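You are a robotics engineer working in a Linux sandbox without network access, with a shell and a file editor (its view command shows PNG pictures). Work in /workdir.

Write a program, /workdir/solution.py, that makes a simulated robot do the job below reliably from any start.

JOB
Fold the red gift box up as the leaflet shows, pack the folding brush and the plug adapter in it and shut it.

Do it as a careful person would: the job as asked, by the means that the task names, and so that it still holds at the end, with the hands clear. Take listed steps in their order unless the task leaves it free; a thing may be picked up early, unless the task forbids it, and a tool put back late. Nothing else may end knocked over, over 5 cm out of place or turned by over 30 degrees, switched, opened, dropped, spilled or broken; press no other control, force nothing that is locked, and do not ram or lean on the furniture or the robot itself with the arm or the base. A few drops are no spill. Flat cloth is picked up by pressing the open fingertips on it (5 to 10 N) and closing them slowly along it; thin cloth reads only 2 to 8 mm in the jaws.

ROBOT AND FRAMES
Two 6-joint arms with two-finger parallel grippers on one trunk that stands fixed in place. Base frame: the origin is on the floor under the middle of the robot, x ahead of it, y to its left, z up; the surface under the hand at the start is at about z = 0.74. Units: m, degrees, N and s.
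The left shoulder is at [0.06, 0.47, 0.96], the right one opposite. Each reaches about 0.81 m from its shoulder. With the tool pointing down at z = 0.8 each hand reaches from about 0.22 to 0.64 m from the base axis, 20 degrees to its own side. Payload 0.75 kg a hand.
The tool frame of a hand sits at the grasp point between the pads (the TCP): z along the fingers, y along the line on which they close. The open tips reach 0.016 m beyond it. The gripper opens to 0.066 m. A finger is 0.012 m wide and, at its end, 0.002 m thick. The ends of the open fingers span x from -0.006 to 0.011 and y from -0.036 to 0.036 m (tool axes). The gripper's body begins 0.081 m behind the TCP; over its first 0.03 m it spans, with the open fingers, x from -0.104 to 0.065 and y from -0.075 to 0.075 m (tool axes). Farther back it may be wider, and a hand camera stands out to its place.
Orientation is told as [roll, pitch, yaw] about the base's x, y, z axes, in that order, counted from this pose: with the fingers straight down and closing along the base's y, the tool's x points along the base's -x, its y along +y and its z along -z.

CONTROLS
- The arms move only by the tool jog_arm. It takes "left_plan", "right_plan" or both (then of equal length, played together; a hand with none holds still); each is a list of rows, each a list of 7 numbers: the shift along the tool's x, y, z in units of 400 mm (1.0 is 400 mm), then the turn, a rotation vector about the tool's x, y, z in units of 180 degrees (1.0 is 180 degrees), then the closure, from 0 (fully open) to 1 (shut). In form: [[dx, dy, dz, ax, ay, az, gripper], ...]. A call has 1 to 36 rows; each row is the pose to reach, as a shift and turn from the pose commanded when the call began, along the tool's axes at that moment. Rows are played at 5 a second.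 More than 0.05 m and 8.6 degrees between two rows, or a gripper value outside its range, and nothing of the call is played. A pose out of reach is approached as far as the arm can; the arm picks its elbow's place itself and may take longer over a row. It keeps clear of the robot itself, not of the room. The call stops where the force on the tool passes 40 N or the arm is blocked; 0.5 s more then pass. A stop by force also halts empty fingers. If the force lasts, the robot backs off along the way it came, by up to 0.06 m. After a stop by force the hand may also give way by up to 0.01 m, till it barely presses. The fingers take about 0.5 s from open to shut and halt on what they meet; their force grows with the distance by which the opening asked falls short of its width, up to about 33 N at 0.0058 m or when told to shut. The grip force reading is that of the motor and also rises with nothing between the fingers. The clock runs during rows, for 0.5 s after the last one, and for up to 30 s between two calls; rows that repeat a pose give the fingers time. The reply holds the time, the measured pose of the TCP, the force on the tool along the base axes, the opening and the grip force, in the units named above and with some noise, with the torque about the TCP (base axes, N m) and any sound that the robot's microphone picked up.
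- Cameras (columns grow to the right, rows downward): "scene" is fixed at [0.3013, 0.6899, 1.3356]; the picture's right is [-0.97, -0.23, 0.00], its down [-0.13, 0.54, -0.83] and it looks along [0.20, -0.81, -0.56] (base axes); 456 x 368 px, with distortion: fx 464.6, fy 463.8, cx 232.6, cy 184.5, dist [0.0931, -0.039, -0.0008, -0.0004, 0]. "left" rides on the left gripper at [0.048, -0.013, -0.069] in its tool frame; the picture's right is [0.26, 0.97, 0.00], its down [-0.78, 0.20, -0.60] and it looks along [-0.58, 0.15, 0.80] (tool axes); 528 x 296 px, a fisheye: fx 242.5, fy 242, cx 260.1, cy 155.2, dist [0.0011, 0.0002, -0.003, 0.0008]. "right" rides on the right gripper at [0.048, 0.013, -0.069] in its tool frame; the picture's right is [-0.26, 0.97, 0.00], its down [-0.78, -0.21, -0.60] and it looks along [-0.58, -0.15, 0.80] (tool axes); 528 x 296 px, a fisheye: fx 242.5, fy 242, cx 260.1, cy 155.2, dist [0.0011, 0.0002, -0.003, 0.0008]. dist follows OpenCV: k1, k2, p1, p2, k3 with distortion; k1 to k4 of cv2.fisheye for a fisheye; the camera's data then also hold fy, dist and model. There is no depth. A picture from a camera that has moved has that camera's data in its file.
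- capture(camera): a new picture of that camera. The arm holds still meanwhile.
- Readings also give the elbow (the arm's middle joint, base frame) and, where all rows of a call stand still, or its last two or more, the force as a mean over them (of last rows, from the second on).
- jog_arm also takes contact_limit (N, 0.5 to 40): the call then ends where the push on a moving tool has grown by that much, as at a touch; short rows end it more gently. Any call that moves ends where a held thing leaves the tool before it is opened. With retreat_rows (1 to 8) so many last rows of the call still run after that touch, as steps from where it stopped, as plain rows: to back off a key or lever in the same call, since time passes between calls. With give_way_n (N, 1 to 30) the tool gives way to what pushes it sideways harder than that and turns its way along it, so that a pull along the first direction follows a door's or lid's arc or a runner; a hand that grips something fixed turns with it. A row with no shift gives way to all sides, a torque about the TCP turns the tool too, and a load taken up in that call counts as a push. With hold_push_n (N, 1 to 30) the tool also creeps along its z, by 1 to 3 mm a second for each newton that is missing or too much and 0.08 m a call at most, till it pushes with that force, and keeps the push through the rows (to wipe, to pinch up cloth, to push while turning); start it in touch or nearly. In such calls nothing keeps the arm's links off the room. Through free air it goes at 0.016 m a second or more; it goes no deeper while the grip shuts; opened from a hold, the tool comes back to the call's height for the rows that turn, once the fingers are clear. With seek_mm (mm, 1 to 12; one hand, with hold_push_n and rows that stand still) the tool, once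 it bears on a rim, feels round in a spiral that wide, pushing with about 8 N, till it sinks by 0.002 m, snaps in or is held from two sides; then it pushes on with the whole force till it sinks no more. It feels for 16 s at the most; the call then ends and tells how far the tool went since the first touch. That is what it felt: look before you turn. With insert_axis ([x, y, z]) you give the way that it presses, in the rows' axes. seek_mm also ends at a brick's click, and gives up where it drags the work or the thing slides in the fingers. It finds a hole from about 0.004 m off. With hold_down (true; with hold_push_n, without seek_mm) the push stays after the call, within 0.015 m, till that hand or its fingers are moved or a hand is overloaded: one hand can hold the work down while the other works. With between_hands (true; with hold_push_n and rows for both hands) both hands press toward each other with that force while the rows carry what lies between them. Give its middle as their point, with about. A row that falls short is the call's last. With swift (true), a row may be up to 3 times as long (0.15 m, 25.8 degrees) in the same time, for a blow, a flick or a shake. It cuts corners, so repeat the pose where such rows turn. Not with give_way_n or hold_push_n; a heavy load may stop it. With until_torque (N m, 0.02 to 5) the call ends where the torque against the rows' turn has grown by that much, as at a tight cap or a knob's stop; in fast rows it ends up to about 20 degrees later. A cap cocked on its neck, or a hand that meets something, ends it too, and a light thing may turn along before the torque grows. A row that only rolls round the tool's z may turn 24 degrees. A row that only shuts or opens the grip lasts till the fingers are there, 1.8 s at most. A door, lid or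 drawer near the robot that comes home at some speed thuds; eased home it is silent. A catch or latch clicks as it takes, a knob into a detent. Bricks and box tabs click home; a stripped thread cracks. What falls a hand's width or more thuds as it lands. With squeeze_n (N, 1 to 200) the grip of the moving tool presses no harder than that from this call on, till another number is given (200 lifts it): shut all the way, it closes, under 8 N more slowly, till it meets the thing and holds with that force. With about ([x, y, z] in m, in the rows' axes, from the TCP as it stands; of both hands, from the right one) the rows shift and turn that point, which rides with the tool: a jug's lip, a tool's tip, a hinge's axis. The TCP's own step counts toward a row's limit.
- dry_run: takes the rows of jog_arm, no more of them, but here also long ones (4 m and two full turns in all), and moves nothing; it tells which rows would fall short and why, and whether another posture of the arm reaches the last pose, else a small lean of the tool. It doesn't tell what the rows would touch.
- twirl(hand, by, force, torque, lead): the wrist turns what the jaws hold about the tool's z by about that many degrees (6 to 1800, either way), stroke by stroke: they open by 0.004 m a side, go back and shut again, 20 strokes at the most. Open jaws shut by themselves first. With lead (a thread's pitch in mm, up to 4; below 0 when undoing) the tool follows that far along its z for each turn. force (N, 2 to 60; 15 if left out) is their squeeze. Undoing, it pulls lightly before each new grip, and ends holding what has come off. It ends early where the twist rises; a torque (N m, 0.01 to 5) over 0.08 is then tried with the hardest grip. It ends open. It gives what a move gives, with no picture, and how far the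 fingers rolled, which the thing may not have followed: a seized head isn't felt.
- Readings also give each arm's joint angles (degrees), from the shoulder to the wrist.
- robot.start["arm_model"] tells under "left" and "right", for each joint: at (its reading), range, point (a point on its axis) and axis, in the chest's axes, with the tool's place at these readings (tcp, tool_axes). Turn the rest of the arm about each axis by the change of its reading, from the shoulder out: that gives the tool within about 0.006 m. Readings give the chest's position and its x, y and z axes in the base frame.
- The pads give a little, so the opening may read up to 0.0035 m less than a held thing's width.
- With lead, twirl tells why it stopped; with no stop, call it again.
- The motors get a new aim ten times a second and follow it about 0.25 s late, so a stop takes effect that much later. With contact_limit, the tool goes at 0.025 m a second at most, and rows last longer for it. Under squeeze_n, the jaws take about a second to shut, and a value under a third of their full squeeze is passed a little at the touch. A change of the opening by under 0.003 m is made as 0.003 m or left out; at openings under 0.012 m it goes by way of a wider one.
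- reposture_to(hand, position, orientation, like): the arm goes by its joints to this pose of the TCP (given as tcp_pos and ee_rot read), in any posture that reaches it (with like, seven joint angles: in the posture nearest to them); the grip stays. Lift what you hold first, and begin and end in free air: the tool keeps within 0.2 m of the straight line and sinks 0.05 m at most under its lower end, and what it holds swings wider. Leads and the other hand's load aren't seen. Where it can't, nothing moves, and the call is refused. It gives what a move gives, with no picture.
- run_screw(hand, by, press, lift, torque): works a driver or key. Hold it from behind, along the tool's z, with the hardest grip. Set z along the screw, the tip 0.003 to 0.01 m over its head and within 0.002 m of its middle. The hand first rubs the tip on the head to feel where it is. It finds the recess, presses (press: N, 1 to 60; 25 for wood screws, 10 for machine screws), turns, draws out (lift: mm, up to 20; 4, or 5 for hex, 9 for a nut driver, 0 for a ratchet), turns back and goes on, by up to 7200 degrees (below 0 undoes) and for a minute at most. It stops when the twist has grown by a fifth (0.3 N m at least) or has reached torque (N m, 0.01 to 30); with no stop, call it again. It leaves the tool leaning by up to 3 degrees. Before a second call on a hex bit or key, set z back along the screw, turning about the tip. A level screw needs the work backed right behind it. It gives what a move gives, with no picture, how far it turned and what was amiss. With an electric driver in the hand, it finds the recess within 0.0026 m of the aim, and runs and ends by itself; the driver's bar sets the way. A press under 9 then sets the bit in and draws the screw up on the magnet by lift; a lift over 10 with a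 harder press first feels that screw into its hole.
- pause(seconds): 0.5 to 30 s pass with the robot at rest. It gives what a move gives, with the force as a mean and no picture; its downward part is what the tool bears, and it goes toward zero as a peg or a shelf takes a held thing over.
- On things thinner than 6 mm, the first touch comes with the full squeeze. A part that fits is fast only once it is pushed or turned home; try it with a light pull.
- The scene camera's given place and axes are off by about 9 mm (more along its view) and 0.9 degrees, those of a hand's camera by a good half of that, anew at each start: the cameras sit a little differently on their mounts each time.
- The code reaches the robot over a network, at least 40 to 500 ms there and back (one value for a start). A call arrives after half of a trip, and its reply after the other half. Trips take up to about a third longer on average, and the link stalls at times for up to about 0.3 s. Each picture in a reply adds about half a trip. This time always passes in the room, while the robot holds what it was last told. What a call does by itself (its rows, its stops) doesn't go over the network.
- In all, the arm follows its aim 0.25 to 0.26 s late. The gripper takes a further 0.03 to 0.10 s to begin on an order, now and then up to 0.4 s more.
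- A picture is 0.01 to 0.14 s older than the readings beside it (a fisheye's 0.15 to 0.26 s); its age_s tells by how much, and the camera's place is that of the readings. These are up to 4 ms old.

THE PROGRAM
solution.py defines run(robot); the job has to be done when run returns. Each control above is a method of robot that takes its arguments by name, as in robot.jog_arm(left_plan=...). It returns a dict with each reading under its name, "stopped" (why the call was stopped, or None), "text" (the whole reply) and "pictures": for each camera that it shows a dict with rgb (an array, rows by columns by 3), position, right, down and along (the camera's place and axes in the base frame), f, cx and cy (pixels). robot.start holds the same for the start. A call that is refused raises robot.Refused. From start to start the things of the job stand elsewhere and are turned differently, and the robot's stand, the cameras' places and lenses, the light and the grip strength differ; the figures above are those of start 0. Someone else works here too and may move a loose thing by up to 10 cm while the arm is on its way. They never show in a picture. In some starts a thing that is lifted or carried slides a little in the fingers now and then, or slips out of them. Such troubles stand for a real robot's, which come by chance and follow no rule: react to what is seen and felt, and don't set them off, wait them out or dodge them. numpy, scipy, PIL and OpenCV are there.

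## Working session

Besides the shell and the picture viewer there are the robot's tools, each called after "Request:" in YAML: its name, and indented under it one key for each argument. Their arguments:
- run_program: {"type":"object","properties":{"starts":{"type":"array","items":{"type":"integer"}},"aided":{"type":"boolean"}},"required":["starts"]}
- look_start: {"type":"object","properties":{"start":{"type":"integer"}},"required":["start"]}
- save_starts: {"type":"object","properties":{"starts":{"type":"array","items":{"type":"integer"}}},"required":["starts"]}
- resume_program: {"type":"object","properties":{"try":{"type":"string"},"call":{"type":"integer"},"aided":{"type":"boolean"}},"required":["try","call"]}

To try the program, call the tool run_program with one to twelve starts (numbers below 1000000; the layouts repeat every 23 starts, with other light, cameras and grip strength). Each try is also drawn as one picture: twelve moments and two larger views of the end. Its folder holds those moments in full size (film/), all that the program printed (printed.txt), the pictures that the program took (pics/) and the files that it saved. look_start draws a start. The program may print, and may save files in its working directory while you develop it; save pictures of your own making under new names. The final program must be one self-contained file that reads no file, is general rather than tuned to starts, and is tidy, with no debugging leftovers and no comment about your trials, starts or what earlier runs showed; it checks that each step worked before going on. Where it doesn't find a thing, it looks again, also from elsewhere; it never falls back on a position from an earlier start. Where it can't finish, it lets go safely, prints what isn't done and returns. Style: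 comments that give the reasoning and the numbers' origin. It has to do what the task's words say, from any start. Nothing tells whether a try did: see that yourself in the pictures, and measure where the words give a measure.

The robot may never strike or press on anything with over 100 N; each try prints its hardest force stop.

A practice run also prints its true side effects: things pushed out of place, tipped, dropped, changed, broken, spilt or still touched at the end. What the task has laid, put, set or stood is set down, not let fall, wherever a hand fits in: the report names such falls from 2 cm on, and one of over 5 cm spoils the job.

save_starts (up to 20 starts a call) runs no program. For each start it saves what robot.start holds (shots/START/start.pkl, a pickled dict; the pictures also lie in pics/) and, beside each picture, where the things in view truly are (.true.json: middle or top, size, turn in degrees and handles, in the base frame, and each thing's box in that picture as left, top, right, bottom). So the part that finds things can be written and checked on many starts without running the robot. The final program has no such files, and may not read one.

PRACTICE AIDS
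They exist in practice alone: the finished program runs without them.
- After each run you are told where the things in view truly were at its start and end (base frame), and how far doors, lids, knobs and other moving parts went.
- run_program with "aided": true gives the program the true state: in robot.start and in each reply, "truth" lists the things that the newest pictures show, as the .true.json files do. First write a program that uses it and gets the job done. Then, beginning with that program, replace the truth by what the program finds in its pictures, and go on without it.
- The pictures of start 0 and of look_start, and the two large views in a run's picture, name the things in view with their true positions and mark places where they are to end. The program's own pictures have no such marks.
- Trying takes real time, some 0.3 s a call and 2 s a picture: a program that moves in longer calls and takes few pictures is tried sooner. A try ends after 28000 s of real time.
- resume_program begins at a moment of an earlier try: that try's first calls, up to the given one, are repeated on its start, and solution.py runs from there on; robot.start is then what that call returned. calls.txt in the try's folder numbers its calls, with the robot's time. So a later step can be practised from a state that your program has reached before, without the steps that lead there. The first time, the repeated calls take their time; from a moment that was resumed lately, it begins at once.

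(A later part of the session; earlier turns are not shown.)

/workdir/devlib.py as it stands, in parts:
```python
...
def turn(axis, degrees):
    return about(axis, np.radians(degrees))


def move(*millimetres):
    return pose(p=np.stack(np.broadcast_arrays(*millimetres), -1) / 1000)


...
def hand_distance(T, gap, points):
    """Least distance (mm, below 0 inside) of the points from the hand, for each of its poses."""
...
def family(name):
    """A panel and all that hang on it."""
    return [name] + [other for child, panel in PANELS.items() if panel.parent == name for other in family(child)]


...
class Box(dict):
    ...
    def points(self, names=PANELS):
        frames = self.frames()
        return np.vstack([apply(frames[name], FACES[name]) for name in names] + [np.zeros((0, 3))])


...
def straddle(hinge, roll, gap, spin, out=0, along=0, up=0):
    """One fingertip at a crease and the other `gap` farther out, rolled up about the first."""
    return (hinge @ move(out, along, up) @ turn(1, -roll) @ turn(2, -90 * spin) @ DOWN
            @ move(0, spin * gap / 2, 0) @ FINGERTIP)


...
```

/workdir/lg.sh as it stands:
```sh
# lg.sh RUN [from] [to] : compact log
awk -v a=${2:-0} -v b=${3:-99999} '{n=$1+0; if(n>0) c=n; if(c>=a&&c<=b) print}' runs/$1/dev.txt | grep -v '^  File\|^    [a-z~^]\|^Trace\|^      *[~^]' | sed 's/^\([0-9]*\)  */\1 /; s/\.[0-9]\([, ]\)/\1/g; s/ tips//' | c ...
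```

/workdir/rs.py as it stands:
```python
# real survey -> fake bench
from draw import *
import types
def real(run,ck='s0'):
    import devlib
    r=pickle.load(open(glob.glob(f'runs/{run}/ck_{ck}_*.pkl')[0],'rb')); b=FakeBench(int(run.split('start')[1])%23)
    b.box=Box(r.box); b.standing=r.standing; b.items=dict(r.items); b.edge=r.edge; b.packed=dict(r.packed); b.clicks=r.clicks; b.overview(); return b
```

```bash
cd /workdir; sh lg.sh 087_start1 603 621 | cut -c1-130; sh lg.sh 087_start1 645 662 | grep 'l off' | cut -c1-130; ls runs/087_start1/pics | head -30 | tr '\n' ' '
```

```text
606 l off 0,2,0 0,69,165 0,69,165 F -5,3,0 gap 0 (341 -14 -13.6) back=86 lid=5 flap=55 RW=74 LW=73
608 l off 1,0,2 0,12,148 0,12,148 F -3,5,3 gap 0 (340 -20 -11.6) back=90 lid=27 flap=54 RW=74 LW=73 UP19,17
609 l off -0,-0,1 -2,186,114 -2,186,114 F 1,-1,2 gap 0 (341 -17 -13.8) back=50 lid=13 flap=54 RW=74 LW=73 UP19,17
610 l off -0,-0,1 -2,212,141 -2,212,141 F 0,-1,-3 gap 0 (342 -14 -13.8) back=50 lid=13 flap=54 RW~74 LW~73 UP19,17
613 r off 1,1,-2 -1,-52,54 -0,-85,25 F -1,-2,1 gap 43 (344 -6 -14.0) back=36 lid=9 flap=54 RW~74 LW~73
614 r off -1,0,-0 -2,-79,85 -2,-111,56 F 1,4,-5 gap 43 (344 -6 -14.0) back=36 lid=9 flap=54 RW~74 LW~73
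620 look 0.002 0.002 (344 -6 -14.2) back=33 lid=14 flap=53 RW=74 LW=72 | err -0 0 -0 lid+4
MARK s10 620 pics 102 wall 570 cpu 2 sim 1181
== 10 tuck the wings and the flap in
649 l off -1,1,0 105,178,128 43,198,131 F -0,1,-4 gap 65 (398 12 89.9) back=40 lid=9 flap=54 RW=74 LW=73
650 l off -0,-0,0 107,83,164 45,96,180 F 6,5,-0 gap 65 (398 12 89.9) back=72 lid=16 flap=54 RW=74 LW=73
651 l off 0,1,1 108,41,159 47,48,179 F 4,5,-1 gap 65 (399 11 90.0) back=86 lid=18 flap=54 RW=74 LW=73
652 l off 2,-2,0 88,29,130 48,48,179 F 1,-1,2 gap 65 (402 12 90.3) back=84 lid=20 flap=54 RW=94 LW=97
653 l off 2,-1,1 87,2,112 49,5,162 F 3,6,2 gap 63 (402 12 90.3) back~84 lid=33 flap=54 RW=95 LW=97
654 l off 2,-0,0 86,-13,88 49,-24,137 F 4,6,2 gap 63 (406 13 90.5) back~84 lid=51 flap=54 RW=95 LW=95
655 l off 2,-1,-0 87,-17,73 49,-37,119 F 5,6,2 gap 63 (409 13 90.6) back~84 lid=61 flap=54 RW=95 LW=94
656 l off 0,-1,1 90,-19,71 48,-39,113 F 3,6,2 gap 63 (411 12 90.7) back~84 lid=65 flap=54 RW=88 LW=88
657 l off 1,-0,2 108,-30,95 48,-39,113 F 6,8,0 gap 63 (411 12 90.9) back~84 lid=65 flap=54 RW=88 LW=88
653_right.json 653_right.png 657_right.json 657_right.png 678_left.json 678_left.png 679_right.json 679_right.png 682_right.json 682_right.png 692_right.json 692_right.png 705_left.json 705_left.png 745_left.json 745_left.png 746_right.json 746_right.png 749_left.json 749_left.png 755_left.json 755_left.png 756_right.json 756_right.png 
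```

```bash
cd /workdir; cat > t1.py <<'EOF'
from rs import *
B=Box(front=90,rim=81,inner=98,right_side=90,left_side=90,right_wing=72,left_wing=72,flap=45,**dict.fromkeys(EARS,88))
lid=np.vstack([B.but(back=90,lid=l).points(family('lid')) for l in (20,30,38)]); wall=B.points(['front','rim','inner'])
for along,lean,spin in product((-10,-20,-30),(25,35,45),(1,-1)):
    H=move(91.5,along,46)@turn(0,lean); T=straddle(H,0,CARD,spin,-CARD/2); O=straddle(H,0,22,spin,-11)
    print(along,lean,spin,'lid %.0f wall %.0f'%(hand_distance(T,CARD,lid),hand_distance(O,22,wall)),end=' | ')
    if spin<0: print()
EOF
python3 t1.py
```

```text
-10 25 1 lid -9 wall 20 | -10 25 -1 lid -9 wall 23 | 
-10 35 1 lid -6 wall 11 | -10 35 -1 lid -9 wall 15 | 
-10 45 1 lid -2 wall 2 | -10 45 -1 lid -3 wall 7 | 
-20 25 1 lid -9 wall 12 | -20 25 -1 lid -9 wall 15 | 
-20 35 1 lid -6 wall 5 | -20 35 -1 lid -4 wall 9 | 
-20 45 1 lid -0 wall -2 | -20 45 -1 lid 3 wall 2 | 
-30 25 1 lid -7 wall 5 | -30 25 -1 lid -6 wall 8 | 
-30 35 1 lid -5 wall -0 | -30 35 -1 lid -3 wall 2 | 
-30 45 1 lid 3 wall -6 | -30 45 -1 lid 10 wall -3 | 
```

```bash
cd /workdir; wc -l src/*.py; cat sm.sh lg.sh mk.sh; cat exp.py; ls runs | tail -12
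```

```text
   257 src/arm.py
   225 src/bench.py
   110 src/box.py
    71 src/calibrate.py
   300 src/fold.py
   123 src/geo.py
   109 src/items.py
    35 src/main.py
   207 src/pack.py
    73 src/room.py
    54 src/shape.py
   150 src/shut.py
   275 src/station.py
   224 src/vision.py
  2213 total
# sm.sh RUN : events only
sh lg.sh $1 ${2:-0} ${3:-99999} | grep -v ' off \|glance\|anchor\|MARK\|station\|^==\|find \|look 0.00[0-9] 0.00[0-9] \|look 0.01[0-9] 0.01[0-9] \|shifted\|held thing left' | cut -c1-150
# lg.sh RUN [from] [to] : compact log
awk -v a=${2:-0} -v b=${3:-99999} '{n=$1+0; if(n>0) c=n; if(c>=a&&c<=b) print}' runs/$1/dev.txt | grep -v '^  File\|^    [a-z~^]\|^Trace\|^      *[~^]' | sed 's/^\([0-9]*\)  */\1 /; s/\.[0-9]\([, ]\)/\1/g; s/ tips//' | cut -c1-170
cd /workdir; FILES=""; for f in geo shape arm box vision calibrate room items bench station fold pack shut main; do [ -f src/$f.py ] && FILES="$FILES src/$f.py"; done
cat $FILES > full.py
cat full.py devrun.py "$@" > devlib.py
python3 -c "import ast;ast.parse(open('devlib.py').read())"
cat > solution.py <<'F'
import sys,shutil
sys.path.insert(0,'/workdir'); sys.dont_write_bytecode=True
shutil.copy('/workdir/devlib.py','devlib_used.py')
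import devlib
def run(robot): devlib.run(robot)
F
def body(b,resumed):
    b.verbose=True; chain(b,resumed,12)
082_start8
083_start8
084_start8
085_start0
085_start1
085_start2
085_start3
086_start0
086_start1
086_start2
086_start3
087_start1
```

```bash
cd /workdir; cat src/shut.py; cat src/main.py
```

```text
# ---------------------------------------------------------------- shutting

def two_tips(one, other, ahead, spin):
    """The hand with its fingertips at two places, pointing as near to `ahead` as they allow."""
    y = unit(one - other) * spin
    z = unit(ahead - y * (ahead @ y))
    return pose(np.transpose([np.cross(y, z), y, z]), (one + other) / 2) @ FINGERTIP


def steps(keys, count):
    """Rows of numbers, with `count` even steps from each to the next."""
    return np.vstack([np.linspace(a, b, count + 1)[1:] for a, b in zip(keys, keys[1:])])


def on_flap(box, x, reach, off=0):
    """A place on the flap's outer face, `reach` mm from its crease."""
    return box.point("flap", x, PANELS["flap"].distance + reach, -off)


def on_lid(box, x, reach, off=0):
    return box.point("lid", x, PANELS["lid"].distance + reach, -off)


def crease_lid(bench, _):
    """Bend the lid's crease a little, so that it and not the back wall gives when the lid is shut.

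    One hand clamps the front wall. The other stands the back wall up and pushes the lid on to 35 degrees.
    With a deeper crease the back wall would lag behind, and the wings would come down on the ears.
    """
    keys = [(bench.box["back"] - 12, bench.box["lid"]), (90, 0), (90, 35 + 4 * bench.failures), (90, 18), (35, 14)]

    def path(spin, keys):
        tips = np.array([on_lid(bench.box.but(back=back, lid=lid), 0, 106) for back, lid in keys])
        return straddle(pose(p=tips) @ turn(2, 90), -48, 0, spin)

    # Leaning out by 42 degrees, the clamp stays clear of the flap.
    clamps = [straddle(move(0, -63, 50) @ turn(2, -90), -42, 24, spin, -12) for spin in SPINS]
    arm, spin, hold = bench.station([Way(spin, path(spin, steps(keys[:1] + keys[:3], 3)), 0) for spin in SPINS],
                                    [Way(None, np.array([T @ move(0, 0, -35), T]), 26) for T in clamps])
    holder = bench.other(arm)
    bench.approach(holder, hold.poses[0], 36)
    bench.work(holder, hold.poses[1])
    if bench.grip(holder, holder.goal, 8, push=1) < 5:
        raise Trouble("the front wall was missed")
    bench.approach(arm, path(spin, keys)[0], 0)
    bench.expect(back=45, lid=17)
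    bench.work(arm, *path(spin, steps(keys[:2], 12)))
    bench.work(arm, *path(spin, steps(keys[1:3], 14)), push=-bench.box.pose[:3, 1] - Z, hold=SET)
    bench.work(arm, *path(spin, steps(keys[2:], 8)))
    bench.leave(arm)
    bench.park(arm)
    bench.release(holder, 44)
    bench.leave(holder)


def at_wing(box, side, back, lid, out, up=0, gap=64):
    """One fingertip on the flap's back, `up` mm off it; the other on a wing's back, `out` mm off upright."""
    box = box.but(back=back, lid=lid)
    upper, across = on_flap(box, side * 47.5, 8, up), (86 + out - 47.5) / 1000
    toward = unit((on_lid(box, 0, 88, -37.5) - upper) * (0, 1, 1))
    lower = upper + side * across * X + toward * np.sqrt((gap / 1000) ** 2 - across ** 2)
    return two_tips(upper, lower, np.array([-0.97 * side, 0.26, -0.8]), -side)


def at_back(box, lid, up=0, gap=60):
    """One fingertip keeps the lid from rising past that angle; the other backs the box against the tucking."""
    upper = on_lid(box.but(back=90, lid=lid), -35, 53)
    behind = 0.0665 - upper[1]
    lower = upper + (0, behind, -np.sqrt((gap / 1000) ** 2 - behind ** 2))
    ahead = 0.94 * np.cross(unit(lower - upper), X) + 0.34 * X
    return move(0, up / 2, up) @ two_tips(upper, lower, ahead, -1) @ move(0, 0, -1.5)


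def at_flap(box, lid, flap, over, reach, off=0, gap=62):
    """One fingertip on the flap's back and the other `over` mm above the lid."""
    box = box.but(back=90, lid=lid, flap=flap)
    lower, frame = on_flap(box, 20, reach, off), box.frames()["lid"]
    rise = np.clip((apply(inv(frame), lower)[2] * 1000 + over) / gap, -1, 1)
    upper = lower - gap / 1000 * (rise * frame[:3, 2] + np.sqrt(1 - rise ** 2) * frame[:3, 1])
    ahead = 0.88 * np.cross(unit(upper - lower), X) - 0.47 * X
    return move(0, 0, 2.8) @ two_tips(upper, lower, ahead, 1)


# Back wall, lid and the wings' play: the wings are pressed in before they reach the sides,
# and let go once they are between them.
WINGS_IN = [(60, 27, 22), (70, 35, 22), (70, 35, 0), (78, 45, 0), (86, 54, 0), (89, 60, 0), (90, 63, 5), (90, 63, 22)]
# Lid, flap, the upper finger's height and the lower one's place: the flap is bent well
# under, so that its edge passes behind the front wall as the lid comes down.
FLAP_IN = [(60, 70, 15, 33), (60, 95, 5, 33), (60, 117, 2, 33), (63, 117, 0, 33), (66, 114, 0, 33), (71, 106, 0, 28)]


def tuck_lid(bench, _):
    """Both hands bring the lid over with its wings pressed in; then one holds it and one tucks the flap."""
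    box = bench.box
    wings_in = box["back"] > 72 and box["lid"] > 42
    keys = WINGS_IN[-1:] if wings_in else [(box["back"] - 10, box["lid"], 22), (box["back"], box["lid"], 22), *WINGS_IN]
    flap_keys = [(60, min(box["flap"], 60), 25, 33), *FLAP_IN]

    def cup(side, keys, up=0):
        return np.array([at_wing(box, side, *key, up) for key in keys])

    tucking = [at_flap(box, *flap_keys[0], off=5), *(at_flap(box, *key) for key in flap_keys)]
    backing = [at_back(box, 62, 30), at_back(box, 62), at_back(box, 86)]
    tucker = bench.station([Way(None, np.array([*cup(1, keys), *cup(1, keys[-1:], 25), *tucking]), 64, slice(0))],
                           [Way(None, np.array([*cup(-1, keys), *cup(-1, keys[-1:], 25), *backing]), 64)])[0]
    backer = bench.other(tucker)
    if not wings_in:
        bench.approach(tucker, cup(1, keys)[0], 64)
        bench.approach(backer, cup(-1, keys)[0], 64)
        bench.expect(back=90, lid=63, **dict.fromkeys(WINGS, 90))
        for k in range(len(keys) - 1):
            bench.together([(arm, arm.ik(bench.box.pose @ cup(side, steps(keys[k:k + 2], 7))), None, 0.0)
                            for side, arm in ((1, tucker), (-1, backer))], hold=1)
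        bench.work(backer, *cup(-1, keys[-1:], 25))
    bench.approach(backer, backing[0], 60)
    bench.expect(back=90, lid=63)
    bench.work(backer, backing[1], step=0.005, hold=1)
    if not wings_in:
        bench.work(tucker, *cup(1, keys[-1:], 25))
    bench.approach(tucker, tucking[0], 62)
    bench.expect(lid=84, flap=92)
    inward = bench.box.pose[:3, 1]
    for start, end in zip(flap_keys, flap_keys[1:]):
        push = 2 * inward * (end[1] > 80) - 3 * Z * (end[2] < 1)
        bench.work(tucker, *(at_flap(box, *key) for key in steps([start, end], 5)), push=push, hold=1)
    # The flap's edge is only 10 mm down yet: the lid would spring up with the finger that leaves it.
    bench.work(backer, at_back(box, 73), step=0.003, push=2, hold=1)
    away = pose(p=0.01 * (Z - inward)) @ tucker.goal
    bench.go(tucker, away, move(0, 0, 25) @ away, step=0.005)
    bench.leave(tucker)
    bench.work(backer, *(at_back(box, lid) for lid in np.linspace(75, 86, 6)), push=3, hold=3)
    bench.leave(backer, bench.box.pose @ at_back(box, 86, 45))


def press_lid(bench, _):
    """Push the lid level with shut fingertips near its front edge."""
    box = bench.box

    def at(heading, lid):
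        return pressing(1000 * on_lid(box.but(lid=lid), 0, 108), heading, 20, 0, 0)

    start, level = box["lid"] - 12, 180.5 - box["back"]
    arm, heading, _ = bench.station([Way(heading, np.array([at(heading, start), at(heading, level)]), 0)
                                     for heading in range(0, 360, 30)])
    bench.approach(arm, at(heading, start), 0)
    bench.expect(lid=level, flap=90)
    bench.work(arm, *(at(heading, lid) for lid in np.linspace(start, level, 14)), push=3 + bench.failures, hold=SET)
    bench.leave(arm)


# ----------------------------------------------------------------- the job

def stages(bench):
    """The leaflet's steps: what is to be done, by which step, to what, and how it shows to be done."""
    def past(angle):
        return lambda name: bench.box[name] > angle

    return [("raise the sides", raise_panel, SIDES, past(55)),
            ("set the sides upright", overbend_side, SIDES, past(78)),
            ("fold the ears in", fold_ear, EARS, past(65)),
            ("crease the front wall", crease_front, ["front"], past(15)),
            ("raise it and roll the inner wall over", roll_inner_wall, ["front"], past(84)),
            ("press its tabs home", press_tabs, ["tabs"], lambda _: bench.clicks >= TABS),
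            ("raise the lid's wings", raise_panel, WINGS, past(50)),
            ("raise the flap and the back wall", raise_back, ["back"], past(25)),
            ("pack the brush and the adapter", pack_item, [item.name for item in ITEMS], bench.packed.__contains__),
            ("crease the lid", crease_lid, ["lid"], past(9)),
            ("tuck the wings and the flap in", tuck_lid, ["flap"], past(82)),
            ("press the lid flush", press_lid, ["lid"], lambda _: bench.box["back"] + bench.box["lid"] > 178.5)]


def run(robot):
    bench = Worker(robot)
    todo = stages(bench)
    try:
        bench.survey(bench.calibrate())
        while todo:
            bench.persist(*todo[0][1:])
            todo.pop(0)
        print("The box is folded, packed and shut.")
    except Trouble as trouble:
        bench.back_off()
        print(f"Giving up: {trouble}. Not done: {'; '.join(stage[0] for stage in todo)}.")
```

```bash
cd /workdir; cat src/station.py src/bench.py
```

```text
# ------------------------------------------------ where and how to do a step
# The arms reach only parts of the blank, so each step offers its ways as paths in the box's
# frame, and the box is moved when none of them can be followed where it lies.

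# `shared` picks the poses during which the other hand holds the box; `rising` names the panels
# that leave the table; `suits` may rule out arms and places.
Way = namedtuple("Way", "choice poses gap shared rising suits", defaults=[slice(None), (), lambda arm, frame: True])
Plan = namedtuple("Plan", "merit arm way hold")
ENOUGH, PLENTY = 6, 20            # degrees or mm to spare along a way


def straddle(hinge, roll, gap, spin, out=0, along=0, up=0):
    """One fingertip at a crease and the other `gap` farther out, rolled up about the first."""
    return (hinge @ move(out, along, up) @ turn(1, -roll) @ turn(2, -90 * spin) @ DOWN
            @ move(0, spin * gap / 2, 0) @ FINGERTIP)


def pressing(place, heading, tilt, spin, gap):
    """The fingertips down on a place (mm), the hand leaning back from `heading`."""
    T = move(*place) @ turn(2, heading) @ turn(1, -tilt) @ DOWN @ turn(2, spin) @ FINGERTIP
    return move(0, 0, place[2] - 1000 * apply(T, np.vstack(hand_parts(gap)[:2]))[:, 2].min()) @ T


def raised(box):
    """Points on the card that stands off the table."""
    points = box.points()
    return points[points[:, 2] > 0.008]


def off_stand(frames, points):
    """Distance (mm) of card from the robot's stand, which overhangs the table: only flat card fits under it."""
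    return 1000 * (apply(frames, points)[..., 0].min(-1, initial=1) - STAND[0])


def holds(box, places, gap, tilts=(12, 22, 32)):
    """Ways to press the blank down at one of the places, clear of its walls."""
    walls, ways = raised(box), []
    for place, heading, tilt, spin in product(places, range(0, 360, 15), tilts, (0, 180)):
        T = pressing((*place, CARD), heading, tilt, spin, gap)
        poses = np.array([T @ move(0, 0, -30), T])
        if hand_distance(poses, gap, walls).min() > 4:
            ways.append(Way(None, poses, gap))
    return ways


def wall_grips(box):
    """Ways to pinch a standing wall from above: over it, around it and shut on it."""
    ways = []
    for name, spin in product(SIDES + ["front"] * int(box.locked), (1, -1)):
        thick, lean = 10 if name == "front" else CARD, 57 * np.cos(np.radians(box[name]))
        inside, gap = min(lean, 0) + CARD / 2 - thick - 8, abs(lean) + thick + 16
        poses = np.array([straddle(box.hinge(name), 0, gap, spin, inside, up=up) for up in (70, 12)]
                         + [straddle(box.hinge(name), 0, thick, spin, CARD / 2 - thick, up=12)])
        if box[name] > 55 and hand_distance(poses, gap, box.points(family("lid"))).min() > 10:
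            ways.append(Way(name, poses, gap))
    return ways


def partners(way, offers):
    """The other hand's offers that keep clear of a way: the ways, their poses and their distances."""
    if offers is None:
        return None
    poses = np.array([offer.poses for offer in offers])
    hand = apply(way.poses[way.shared], hand_points(way.gap)).reshape(-1, 3)
    room = np.array([hand_distance(offer.poses[-1], offer.gap, hand) for offer in offers])
    keep = np.flatnonzero(room > 5)
    return [offers[k] for k in keep], poses[keep], room[keep]


class Worker(Bench):
    """Chooses among ways, moves the box to suit them, and has the moves that all steps share."""

    holder = None                 # the arm that last held the box down
    failures = 0                  # how often the present step has been tried in vain
    berth = 4                     # mm by which the card is to pass other things

    def ease(self, arm, T, gap, scenery):
        """What the arm has to spare along true poses: to its limits, the stand, the table's edge and things."""
        q = arm.ik(T)
        slack = arm.slack(q)
        if slack < 0:
            return slack
        return min(slack, arm.off_stand(q, gap).min() + 5, 1000 * (T[:, 1, 3].min() - self.edge) - 15,
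                   hand_distance(T, gap, scenery).min() - 4)

    def plan(self, frame, options, scenery):
        """The best arm, way and hold with the box at `frame`, or None."""
        best = Plan(0, None, None, None)
        for arm, (way, offers) in product(self.arms, options):
            ease = min(self.ease(arm, frame @ way.poses, way.gap, scenery), PLENTY)
            if ease < ENOUGH or off_stand(frame, self.box.points(way.rising)) < 0 or not way.suits(arm, frame):
                continue
            if offers is None:
                best = max(best, Plan(ease + PLENTY, arm, way, None), key=lambda plan: plan.merit)
                continue
            other, (hold_ways, poses, room) = self.other(arm), offers
            joints, room = other.ik(frame @ poses), np.minimum(room, PLENTY)
            slack = np.minimum(other.slack(joints), ease)
            bounds = (slack + room) * (slack >= ENOUGH)
            for k in np.argsort(-bounds)[:8]:
                if bounds[k] > best.merit:
                    hold = hold_ways[k]
                    both = min(ease, self.ease(other, frame @ hold.poses, hold.gap, scenery))
                    links = np.vstack(other.parts(joints[k, -1], hold.gap)[-2:])
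                    free = np.all(arm.clearance(arm.ik(frame @ way.poses[way.shared]), way.gap, links) > 10)
                    if free and both >= ENOUGH and both + room[k] > best.merit:
                        best = Plan(both + room[k], arm, way, hold)
        return best if best.arm else None

    def better_place(self, options, scenery):
        """The box's pose that weighs best the way there against what is then to spare, or None."""
        box, distance = self.box, distance_map(scenery)
        card = box.points()
        low = card[card[:, 2] < 0.07]
        walls = card[(card[:, 2] > 0.008) & (card[:, 2] < STAND[1] - TABLE)]

        def margin(frames):
            points = apply(frames, low)
            # Flat panels may jut 25 mm over the table's edge, and reach 65 mm under the stand.
            return np.min([distance[cells_of(points)].min(-1) - self.berth,
                           1000 * (points[..., 1].min(-1) - self.edge) + 25,
                           off_stand(frames, low) + 65, off_stand(frames, walls)], 0)

        # A flat blank can be dragged but not turned: the fingertips have too little leverage on it.
        yaws = range(-180, 180, 10) if wall_grips(box) else [box["yaw"]]
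        x, y, yaw = np.array(list(product(range(250, 460, 15), range(-290, 200, 20), yaws))).T
        degrees = np.abs(wrap(yaw - box["yaw"]))
        cost = np.hypot(x - box["x"], y - box["y"]) / 25 + degrees / (10 if box.locked else 4)
        places, now = box.but(x=x, y=y, yaw=yaw).pose, min(margin(box.pose), 0)
        best = -np.inf, None
        for batch in np.array_split(np.argsort(cost), 60):
            if 2 * PLENTY - cost[batch[0]] < best[0]:
                break
            room = margin(places[batch])
            batch, room = batch[room > 0], room[room > 0]
            slack = np.max([arm.slack(arm.ik(places[batch, None] @ way.poses))
                            * (off_stand(places[batch], box.points(way.rising)[::2]) > 6)
                            for arm, (way, _) in product(self.arms, options)], 0)
            for k, spare, price in zip(batch, slack, cost[batch] + np.maximum(15 - room, 0) / 3):
                if spare >= ENOUGH + 2 and min(spare, PLENTY) + PLENTY - price > best[0]:
                    plan = self.plan(places[k], options, scenery)
                    if (plan and plan.merit - price > best[0]
                            and margin(polyline([box.pose, places[k]], 0.005, 1)).min() > now - 1):
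                        best = plan.merit - price, places[k]
        return best[1]

    def shift_box(self, goal, scenery):
        """Slide the box toward a pose, as far as one grip goes: by a wall or, while flat, by pressing on it."""
        path, best = polyline([self.box.pose, goal], 0.012, 3), ((1, 0),)
        for grips in (wall_grips(self.box), holds(self.box, [(0, 0), (0, 185)][:1 + (not self.box["back"])], 66, (12,))):
            for arm, grip in product(self.arms, grips):
                if self.ease(arm, path[0] @ grip.poses, grip.gap, scenery) > 2:
                    eases = np.array([self.ease(arm, F @ grip.poses, grip.gap, scenery) for F in path] + [0])
                    count = np.argmax(eases <= 2)
                    best = max(best, ((count, eases[:count].min()), arm, grip), key=lambda entry: entry[0])
            if best[0][0] > 1:
                break
        else:
            raise Trouble("the box cannot be taken hold of to move it")
        (count, _), arm, grip = best
        self.clear_for(arm, path[:count] @ grip.poses[-1], grip.gap)
        self.approach(arm, grip.poses[0], grip.gap)
        self.work(arm, grip.poses[1])
        F = path[count - 1]
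        if grip.choice:
            if self.grip(arm, self.box.pose @ grip.poses[2], 15) < 1.2:
                raise Trouble("the wall was missed")
            try:
                self.go(arm, *path[1:count] @ grip.poses[2], hold=2)
            finally:
                if apart(arm.now, F @ grip.poses[2])[0] > 0.006:
                    self.berth += 8       # it has run into something that the survey made too small
                self.box = self.box.at(arm.now @ inv(grip.poses[2]))
        else:
            # Fingertips slip on card unless they press hard, and then they lag: so they also push ahead.
            self.go(arm, arm.goal, push=8, hold=1)
            ahead = (F @ grip.poses[1] - arm.goal)[:3, 3]
            self.go(arm, *path[1:count] @ grip.poses[1], push=3.5 * unit(ahead) - 8 * Z, degrees=3, hold=2)
            self.box = self.box.at(F)
        self.release(arm, grip.gap, self.box.pose @ grip.poses[1])
        self.leave(arm, self.box.pose @ grip.poses[0])
        if not grip.choice:
            self.look()

    def station(self, ways, offers=None):
        """Choose an arm and one of the ways, and for the other arm one of the offers; move the box if need be."""
        options = [(way, partners(way, offers)) for way in ways]
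        options = [(way, offers) for way, offers in options if offers is None or offers[0]]
        for _ in range(7):
            scenery = self.scenery()
            plan = self.plan(self.box.pose, options, scenery)
            if plan:
                self.clear_for(plan.arm, self.box.pose @ plan.way.poses, plan.way.gap)
                return plan.arm, plan.way.choice, plan.hold
            if (goal := self.better_place(options, scenery)) is not None:
                self.shift_box(goal, scenery)
            elif not make_room(self, options):
                break
        raise Trouble("the box cannot be got to where the next step is within reach")

    # ---- shared moves

    def clear_for(self, arm, poses, gap):
        """Send the other hand away if it is near this arm's path."""
        other, q = self.other(arm), arm.ik(poses)
        if not other.busy and hand_distance(other.goal, other.gap, np.vstack([np.vstack(arm.parts(k, gap)) for k in q])) < 40:
            self.park(other)

    def work(self, arm, *poses, **how):
        """Follow poses in the box's frame."""
        self.go(arm, *self.box.pose @ np.array(poses), **how)

    def approach(self, arm, T, gap):
        """Come to a pose in the box's frame and, unless the other hand has the box, make sure it is there."""
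        self.reach(arm, self.box.pose @ T, gap)
        arm.busy = True
        if not self.other(arm).busy:
            self.glance(arm)

    def hold(self, arm, way, force):
        self.holder = arm
        self.approach(arm, way.poses[0], way.gap)
        self.work(arm, way.poses[1], step=0.008)
        self.go(arm, arm.goal, push=force, hold=1)

    def grip(self, arm, T, squeeze, push=0.0, least=4):
        """Shut the fingers with that force (N) till they go no farther or are within `least`. Gives the opening."""
        for _ in range(6):
            before = arm.gap
            self.go(arm, T, gap=0, push=push, hold=4, squeeze_n=squeeze)
            if abs(arm.gap - before) < 1.5 or arm.gap < least:
                break
        return arm.gap

    def release(self, arm, gap, T=None):
        if abs(arm.gap - gap) > 3:
            self.go(arm, arm.goal if T is None else T, gap=gap, hold=5, squeeze_n=200)

    def leave(self, arm, T=None):
        """Draw the hand off, by default along its fingers."""
        self.go(arm, arm.goal @ move(0, 0, -40) if T is None else T)
        arm.busy = False

    def anchor(self, arm, T):
        """The hand has drawn the blank along, and stands at that pose in its frame."""
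        shift = 1000 * (arm.now - self.box.pose @ T)[:, 3]
        self.box = self.box.but(x=self.box["x"] + shift[0], y=self.box["y"] + shift[1])

    def back_off(self):
        """After trouble: let go of the card and get the hands off it."""
        for arm in sorted(self.arms, key=lambda arm: arm is self.holder):
            moves = [lambda: self.release(arm, min(arm.gap + 16, 66)), lambda: self.leave(arm),
                     lambda: self.go(arm, move(0, 0, 40) @ arm.goal)]
            for step in moves * arm.busy:
                try:
                    step()
                except Trouble:
                    pass
            arm.busy = False

    def persist(self, step, names, done):
        """Repeat a step, which sees to one of the names, until a look shows all of them done."""
        self.failures = 0
        while todo := [name for name in names if not done(name)]:
            if self.failures > 3:
                raise Trouble(f"it did not work with: {', '.join(todo)}".replace("_", " "))
            try:
                step(self, todo)
            except Trouble as trouble:
                print(f"Starting the step over: {trouble}.")
                self.back_off()
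            self.look()
            self.failures += not any(map(done, todo))


# --------------------------------------------------------------- the bench

class Bench(Body):
    """The robot, with what it knows of the box and the room."""

    def __init__(self, robot):
        super().__init__(robot)
        self.box = None
        self.loose = []           # creases that were bent since the last look
        self.items = {}           # poses by name of those seen on the table
        self.packed = {}          # the same, in the box's frame, of those that lie well in it
        self.edge = -1.0          # y of the table's right edge
        # Until the table has been surveyed, anything on its far half may be 0.1 m high.
        self.standing = standing_points(0.1 * (CELLS[..., 0] > 0.55))

    def other(self, arm):
        return self.arms[1 - self.arms.index(arm)]

    def lying(self):
        return [item for item in ITEMS if item.name in self.items]

    def scenery(self, *without):
        """Points on what lies and stands around the box."""
        return np.vstack([self.standing] + [item_points(item, self.items[item.name])
                                            for item in self.lying() if item not in without])

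    def things(self, arm):
        """Points on all that this arm must not hit."""
        other = self.other(arm)
        card = [apply(self.box.pose, self.box.points())] if self.box else []
        return np.vstack(card + [self.scenery()] + other.parts(other.q, other.gap))

    def route(self, arm, goal, gap):
        """A way through free air: out in a straight line, across by the joints, in in a straight line."""
        things = self.things(arm)

        def exits(T, gap):
            for back, up in ((0, 0), (0, 50), (50, 0), (50, 50), (0, 110), (90, 0), (60, 110), (0, 170)):
                end = move(0, 0, up) @ T @ move(0, 0, -back)
                q = arm.ik(polyline([T, end], 0.015, 5))
                if arm.slack(q[1:]) > -2:
                    room = arm.clearance(q, gap, things)
                    if room.min() > min(room[0], 8) - 1.5:
                        yield back + up, end, q[-1]

        ways = product(exits(arm.goal, arm.gap), list(exits(goal, gap)), (0, 70, 150))
        best = 8, None
        for (out, start, q0), (back, _, q1), rise in sorted(ways, key=lambda w: w[0][0] + w[1][0] + w[2]):
            middle = arm.ik(move(0, 0, rise) @ arm.fk((q0 + q1) / 2))
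            q = np.vstack([np.linspace(q0, middle, 14), np.linspace(middle, q1, 14)])
            if not arm.slack(q) > -2:
                continue
            lowest = 1000 * (apply(arm.fk(q), hand_points(gap))[..., 2].min() - TABLE)
            room = min(arm.clearance(q, max(gap, arm.gap), things).min(), lowest + 10)
            if room > best[0]:
                best = room, ([start] if out else [], [middle, q1] if rise else [q1], [goal] if back else [])
            if room > 25:
                break
        return best[1]

    def reach(self, arm, goal, gap=None):
        """Bring the hand to a true pose, clear of everything; without a gap, its grip stays."""
        width = arm.gap if gap is None else gap
        way = self.route(arm, goal, width)
        if not way and not self.other(arm).busy and not arm.busy:
            arm.busy = True
            try:
                self.park(self.other(arm))
            finally:
                arm.busy = False
            way = self.route(arm, goal, width)
        if not way:
            raise Trouble(f"the {arm.hand} arm has no free way")
        out, across, back = way
        if out:
            self.go(arm, *out)
        self.swing(arm, *across, gap=gap)
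        self.sync(arm, arm.aim)
        if back:
            self.go(arm, *back, hold=1)

    # ---- looking

    def view(self, arm=None):
        pic = self.picture(arm)
        camera = arm.camera(pic["q"]) if arm else camera_pose(pic)
        return View(pic, camera, STAND_PARTS + [part for arm in self.arms for part in arm.parts(arm.q, arm.gap)])

    def aim_camera(self, arm, target, distance=340, slope=40, veer=0):
        """Put the hand's camera that far (mm) from the target, looking down on it from its own side."""
        things, gap = self.things(arm), 66 if arm.empty else arm.gap
        changes = product((0, 50, 100, 160), (0, -12, 12, -24), (0, -20, 20, -40, 40))
        for farther, steeper, aside in sorted(changes, key=lambda c: c[0] / 3 + abs(c[1]) + abs(c[2]) * 0.7):
            # The clear part of the picture lies about 21 degrees off the fingers' axis.
            T = (pose(p=target) @ turn(2, arm.heading(target) + veer + aside) @ turn(1, -slope - steeper)
                 @ move(0, 0, distance + farther) @ turn(1, 21) @ DOWN @ move(-48, 0, 69))
            q = arm.ik(T)[None]
            if arm.slack(q) > 5 and arm.clearance(q, gap, things)[0] > 40:
                if apart(T, arm.goal)[0] > 0.03 or apart(T, arm.goal)[1] > 8 or gap > arm.gap + 5:
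                    self.reach(arm, T, None if arm.load else gap)
                return
        raise Trouble(f"the {arm.hand} hand has no place to look from")

    def overview(self, veer=0):
        """Both hands stand back and look at the box."""
        points = apply(self.box.pose, self.box.points())
        target = (points.min(0) + points.max(0)) / 2
        for arm in sorted(self.arms, key=lambda arm: np.linalg.norm(arm.goal[:3, 3] - target)):
            self.aim_camera(arm, target, veer=veer * np.sign(arm.shoulder[1]))
        return [self.view(arm) for arm in self.arms]

    def park(self, arm):
        """Out of the other arm's way."""
        side = np.sign(arm.shoulder[1])
        self.reach(arm, move(350, 380 * side, 1020) @ turn(2, -30 * side) @ DOWN)

    def expect(self, **angles):
        """Take it that creases now stand at these angles, until the next look."""
        self.box = self.box.but(**angles)
        self.loose += [name for name in angles if name not in self.loose]

    def look(self):
        """See where the box is and how its loose creases stand; if that fails, from other sides too."""
        for veer in (0, -30, 25):
            views = self.overview(veer)
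            box = see_box(views, self.box, self.loose)
            if mismatch(views, box) > 0.02:
                bent = [name for name in PANELS if self.box[name]]
                again = see_box(views, search_box(views, self.box, 140, 48)[0], bent)
                box = min(box, again, key=lambda box: mismatch(views, box))
            if mismatch(views, box) < 0.04:
                self.box, self.loose = box, []
                return
        raise Trouble("the box does not look as it should")

    def glance(self, arm):
        """A last look from just over the work: it takes out what is left of this arm's errors."""
        views = [self.view(arm)]
        box = see_box(views, self.box, self.loose, shift=3.5)
        if mismatch(views, box) > 0.1 or apart(box.pose, self.box.pose)[0] > 0.014:
            raise Trouble("the box is not where it was")
        self.box = box

    def find_blank(self, veer):
        """Search the scene picture and, if that isn't enough, the hands' pictures from more and more places."""
        def search(views):
            return search_box(views, Box(x=380, y=-80, yaw=0), 300, 180)

        views = [self.view()]
        for y in (None, 0, -200, 200):
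            if y is not None:
                for arm in self.arms:
                    self.aim_camera(arm, mm(380, y, 740), distance=400)
                views += [self.view(arm) for arm in self.arms] + [self.view()]
            box, share = search(views)
            if share > 0.35:
                self.box = box
                self.box, share = search(views + self.overview(veer))
                if share > 0.45:
                    return
        raise Trouble("the flat box was not found")

    def calibrate(self):
        """Find the blank and the arms' errors; anew if the blank was moved meanwhile."""
        for arm in self.arms:
            self.sync(arm, arm.q)
        for attempt, veer in enumerate((0, -30, 25, 0)):
            self.find_blank(veer)
            sights, views = {arm: [] for arm in self.arms}, []

            def note(view):
                sight = sight_of(view, self.box)
                views.append(view)
                if sight:
                    sights[view.pic["arm"]].append(sight)
                    self.box, good = fit_errors(sights, self.box)
                    return good

            for view in self.overview():
                note(view)
            for arm in self.arms:
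                self.park(self.other(arm))
                pic = views[self.arms.index(arm)].pic
                for q in telling_postures(arm, pic, self.box, self.things(arm), 10, attempt):
                    if self.route(arm, arm.fk(q), 66):
                        self.reach(arm, arm.fk(q), 66)
                        note(self.view(arm))
            last = self.overview()
            good = [note(view) for view in last][-1]
            for view in views:
                view.camera = view.pic["arm"].camera(view.pic["q"])
            before, after = (see_box(pair, self.box) for pair in (views[:2], last))
            shift, angle = apart(before.pose, after.pose)
            if good and min(good) >= 9 and shift < 0.003 and angle < 1:
                return views
        raise Trouble("the arms could not be calibrated")

    def sweep(self, x):
        """Pictures of a strip across the table, x mm ahead."""
        views = []
        for arm in self.arms:
            side = np.sign(arm.shoulder[1])
            for y in (-190, -40, 110, 260):
                self.aim_camera(arm, mm(x, side * y, 740), distance=310, slope=35)
                views.append(self.view(arm))
        return views

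    def note_item(self, item, views, allowed=True):
        """Search the table, short of the leaflets at its far edge. Tells whether the item was found."""
        x, y, _ = np.moveaxis(CELLS, -1, 0)
        allowed = allowed & (x > 0.15) & (x < 0.73) & (y > self.edge) & (distance_map(self.standing) > 12)
        T, score = find_item(item, views, allowed)
        if score > 0.38:
            self.items[item.name] = T
        return score > 0.38

    def survey(self, views):
        """Learn where the table ends and what is on it."""
        views = views[-2:] + self.sweep(580)
        self.edge = table_edge(views, self.box)
        self.standing = standing_points(neighbour_heights(views))
        for item in ITEMS:
            self.note_item(item, views)
```

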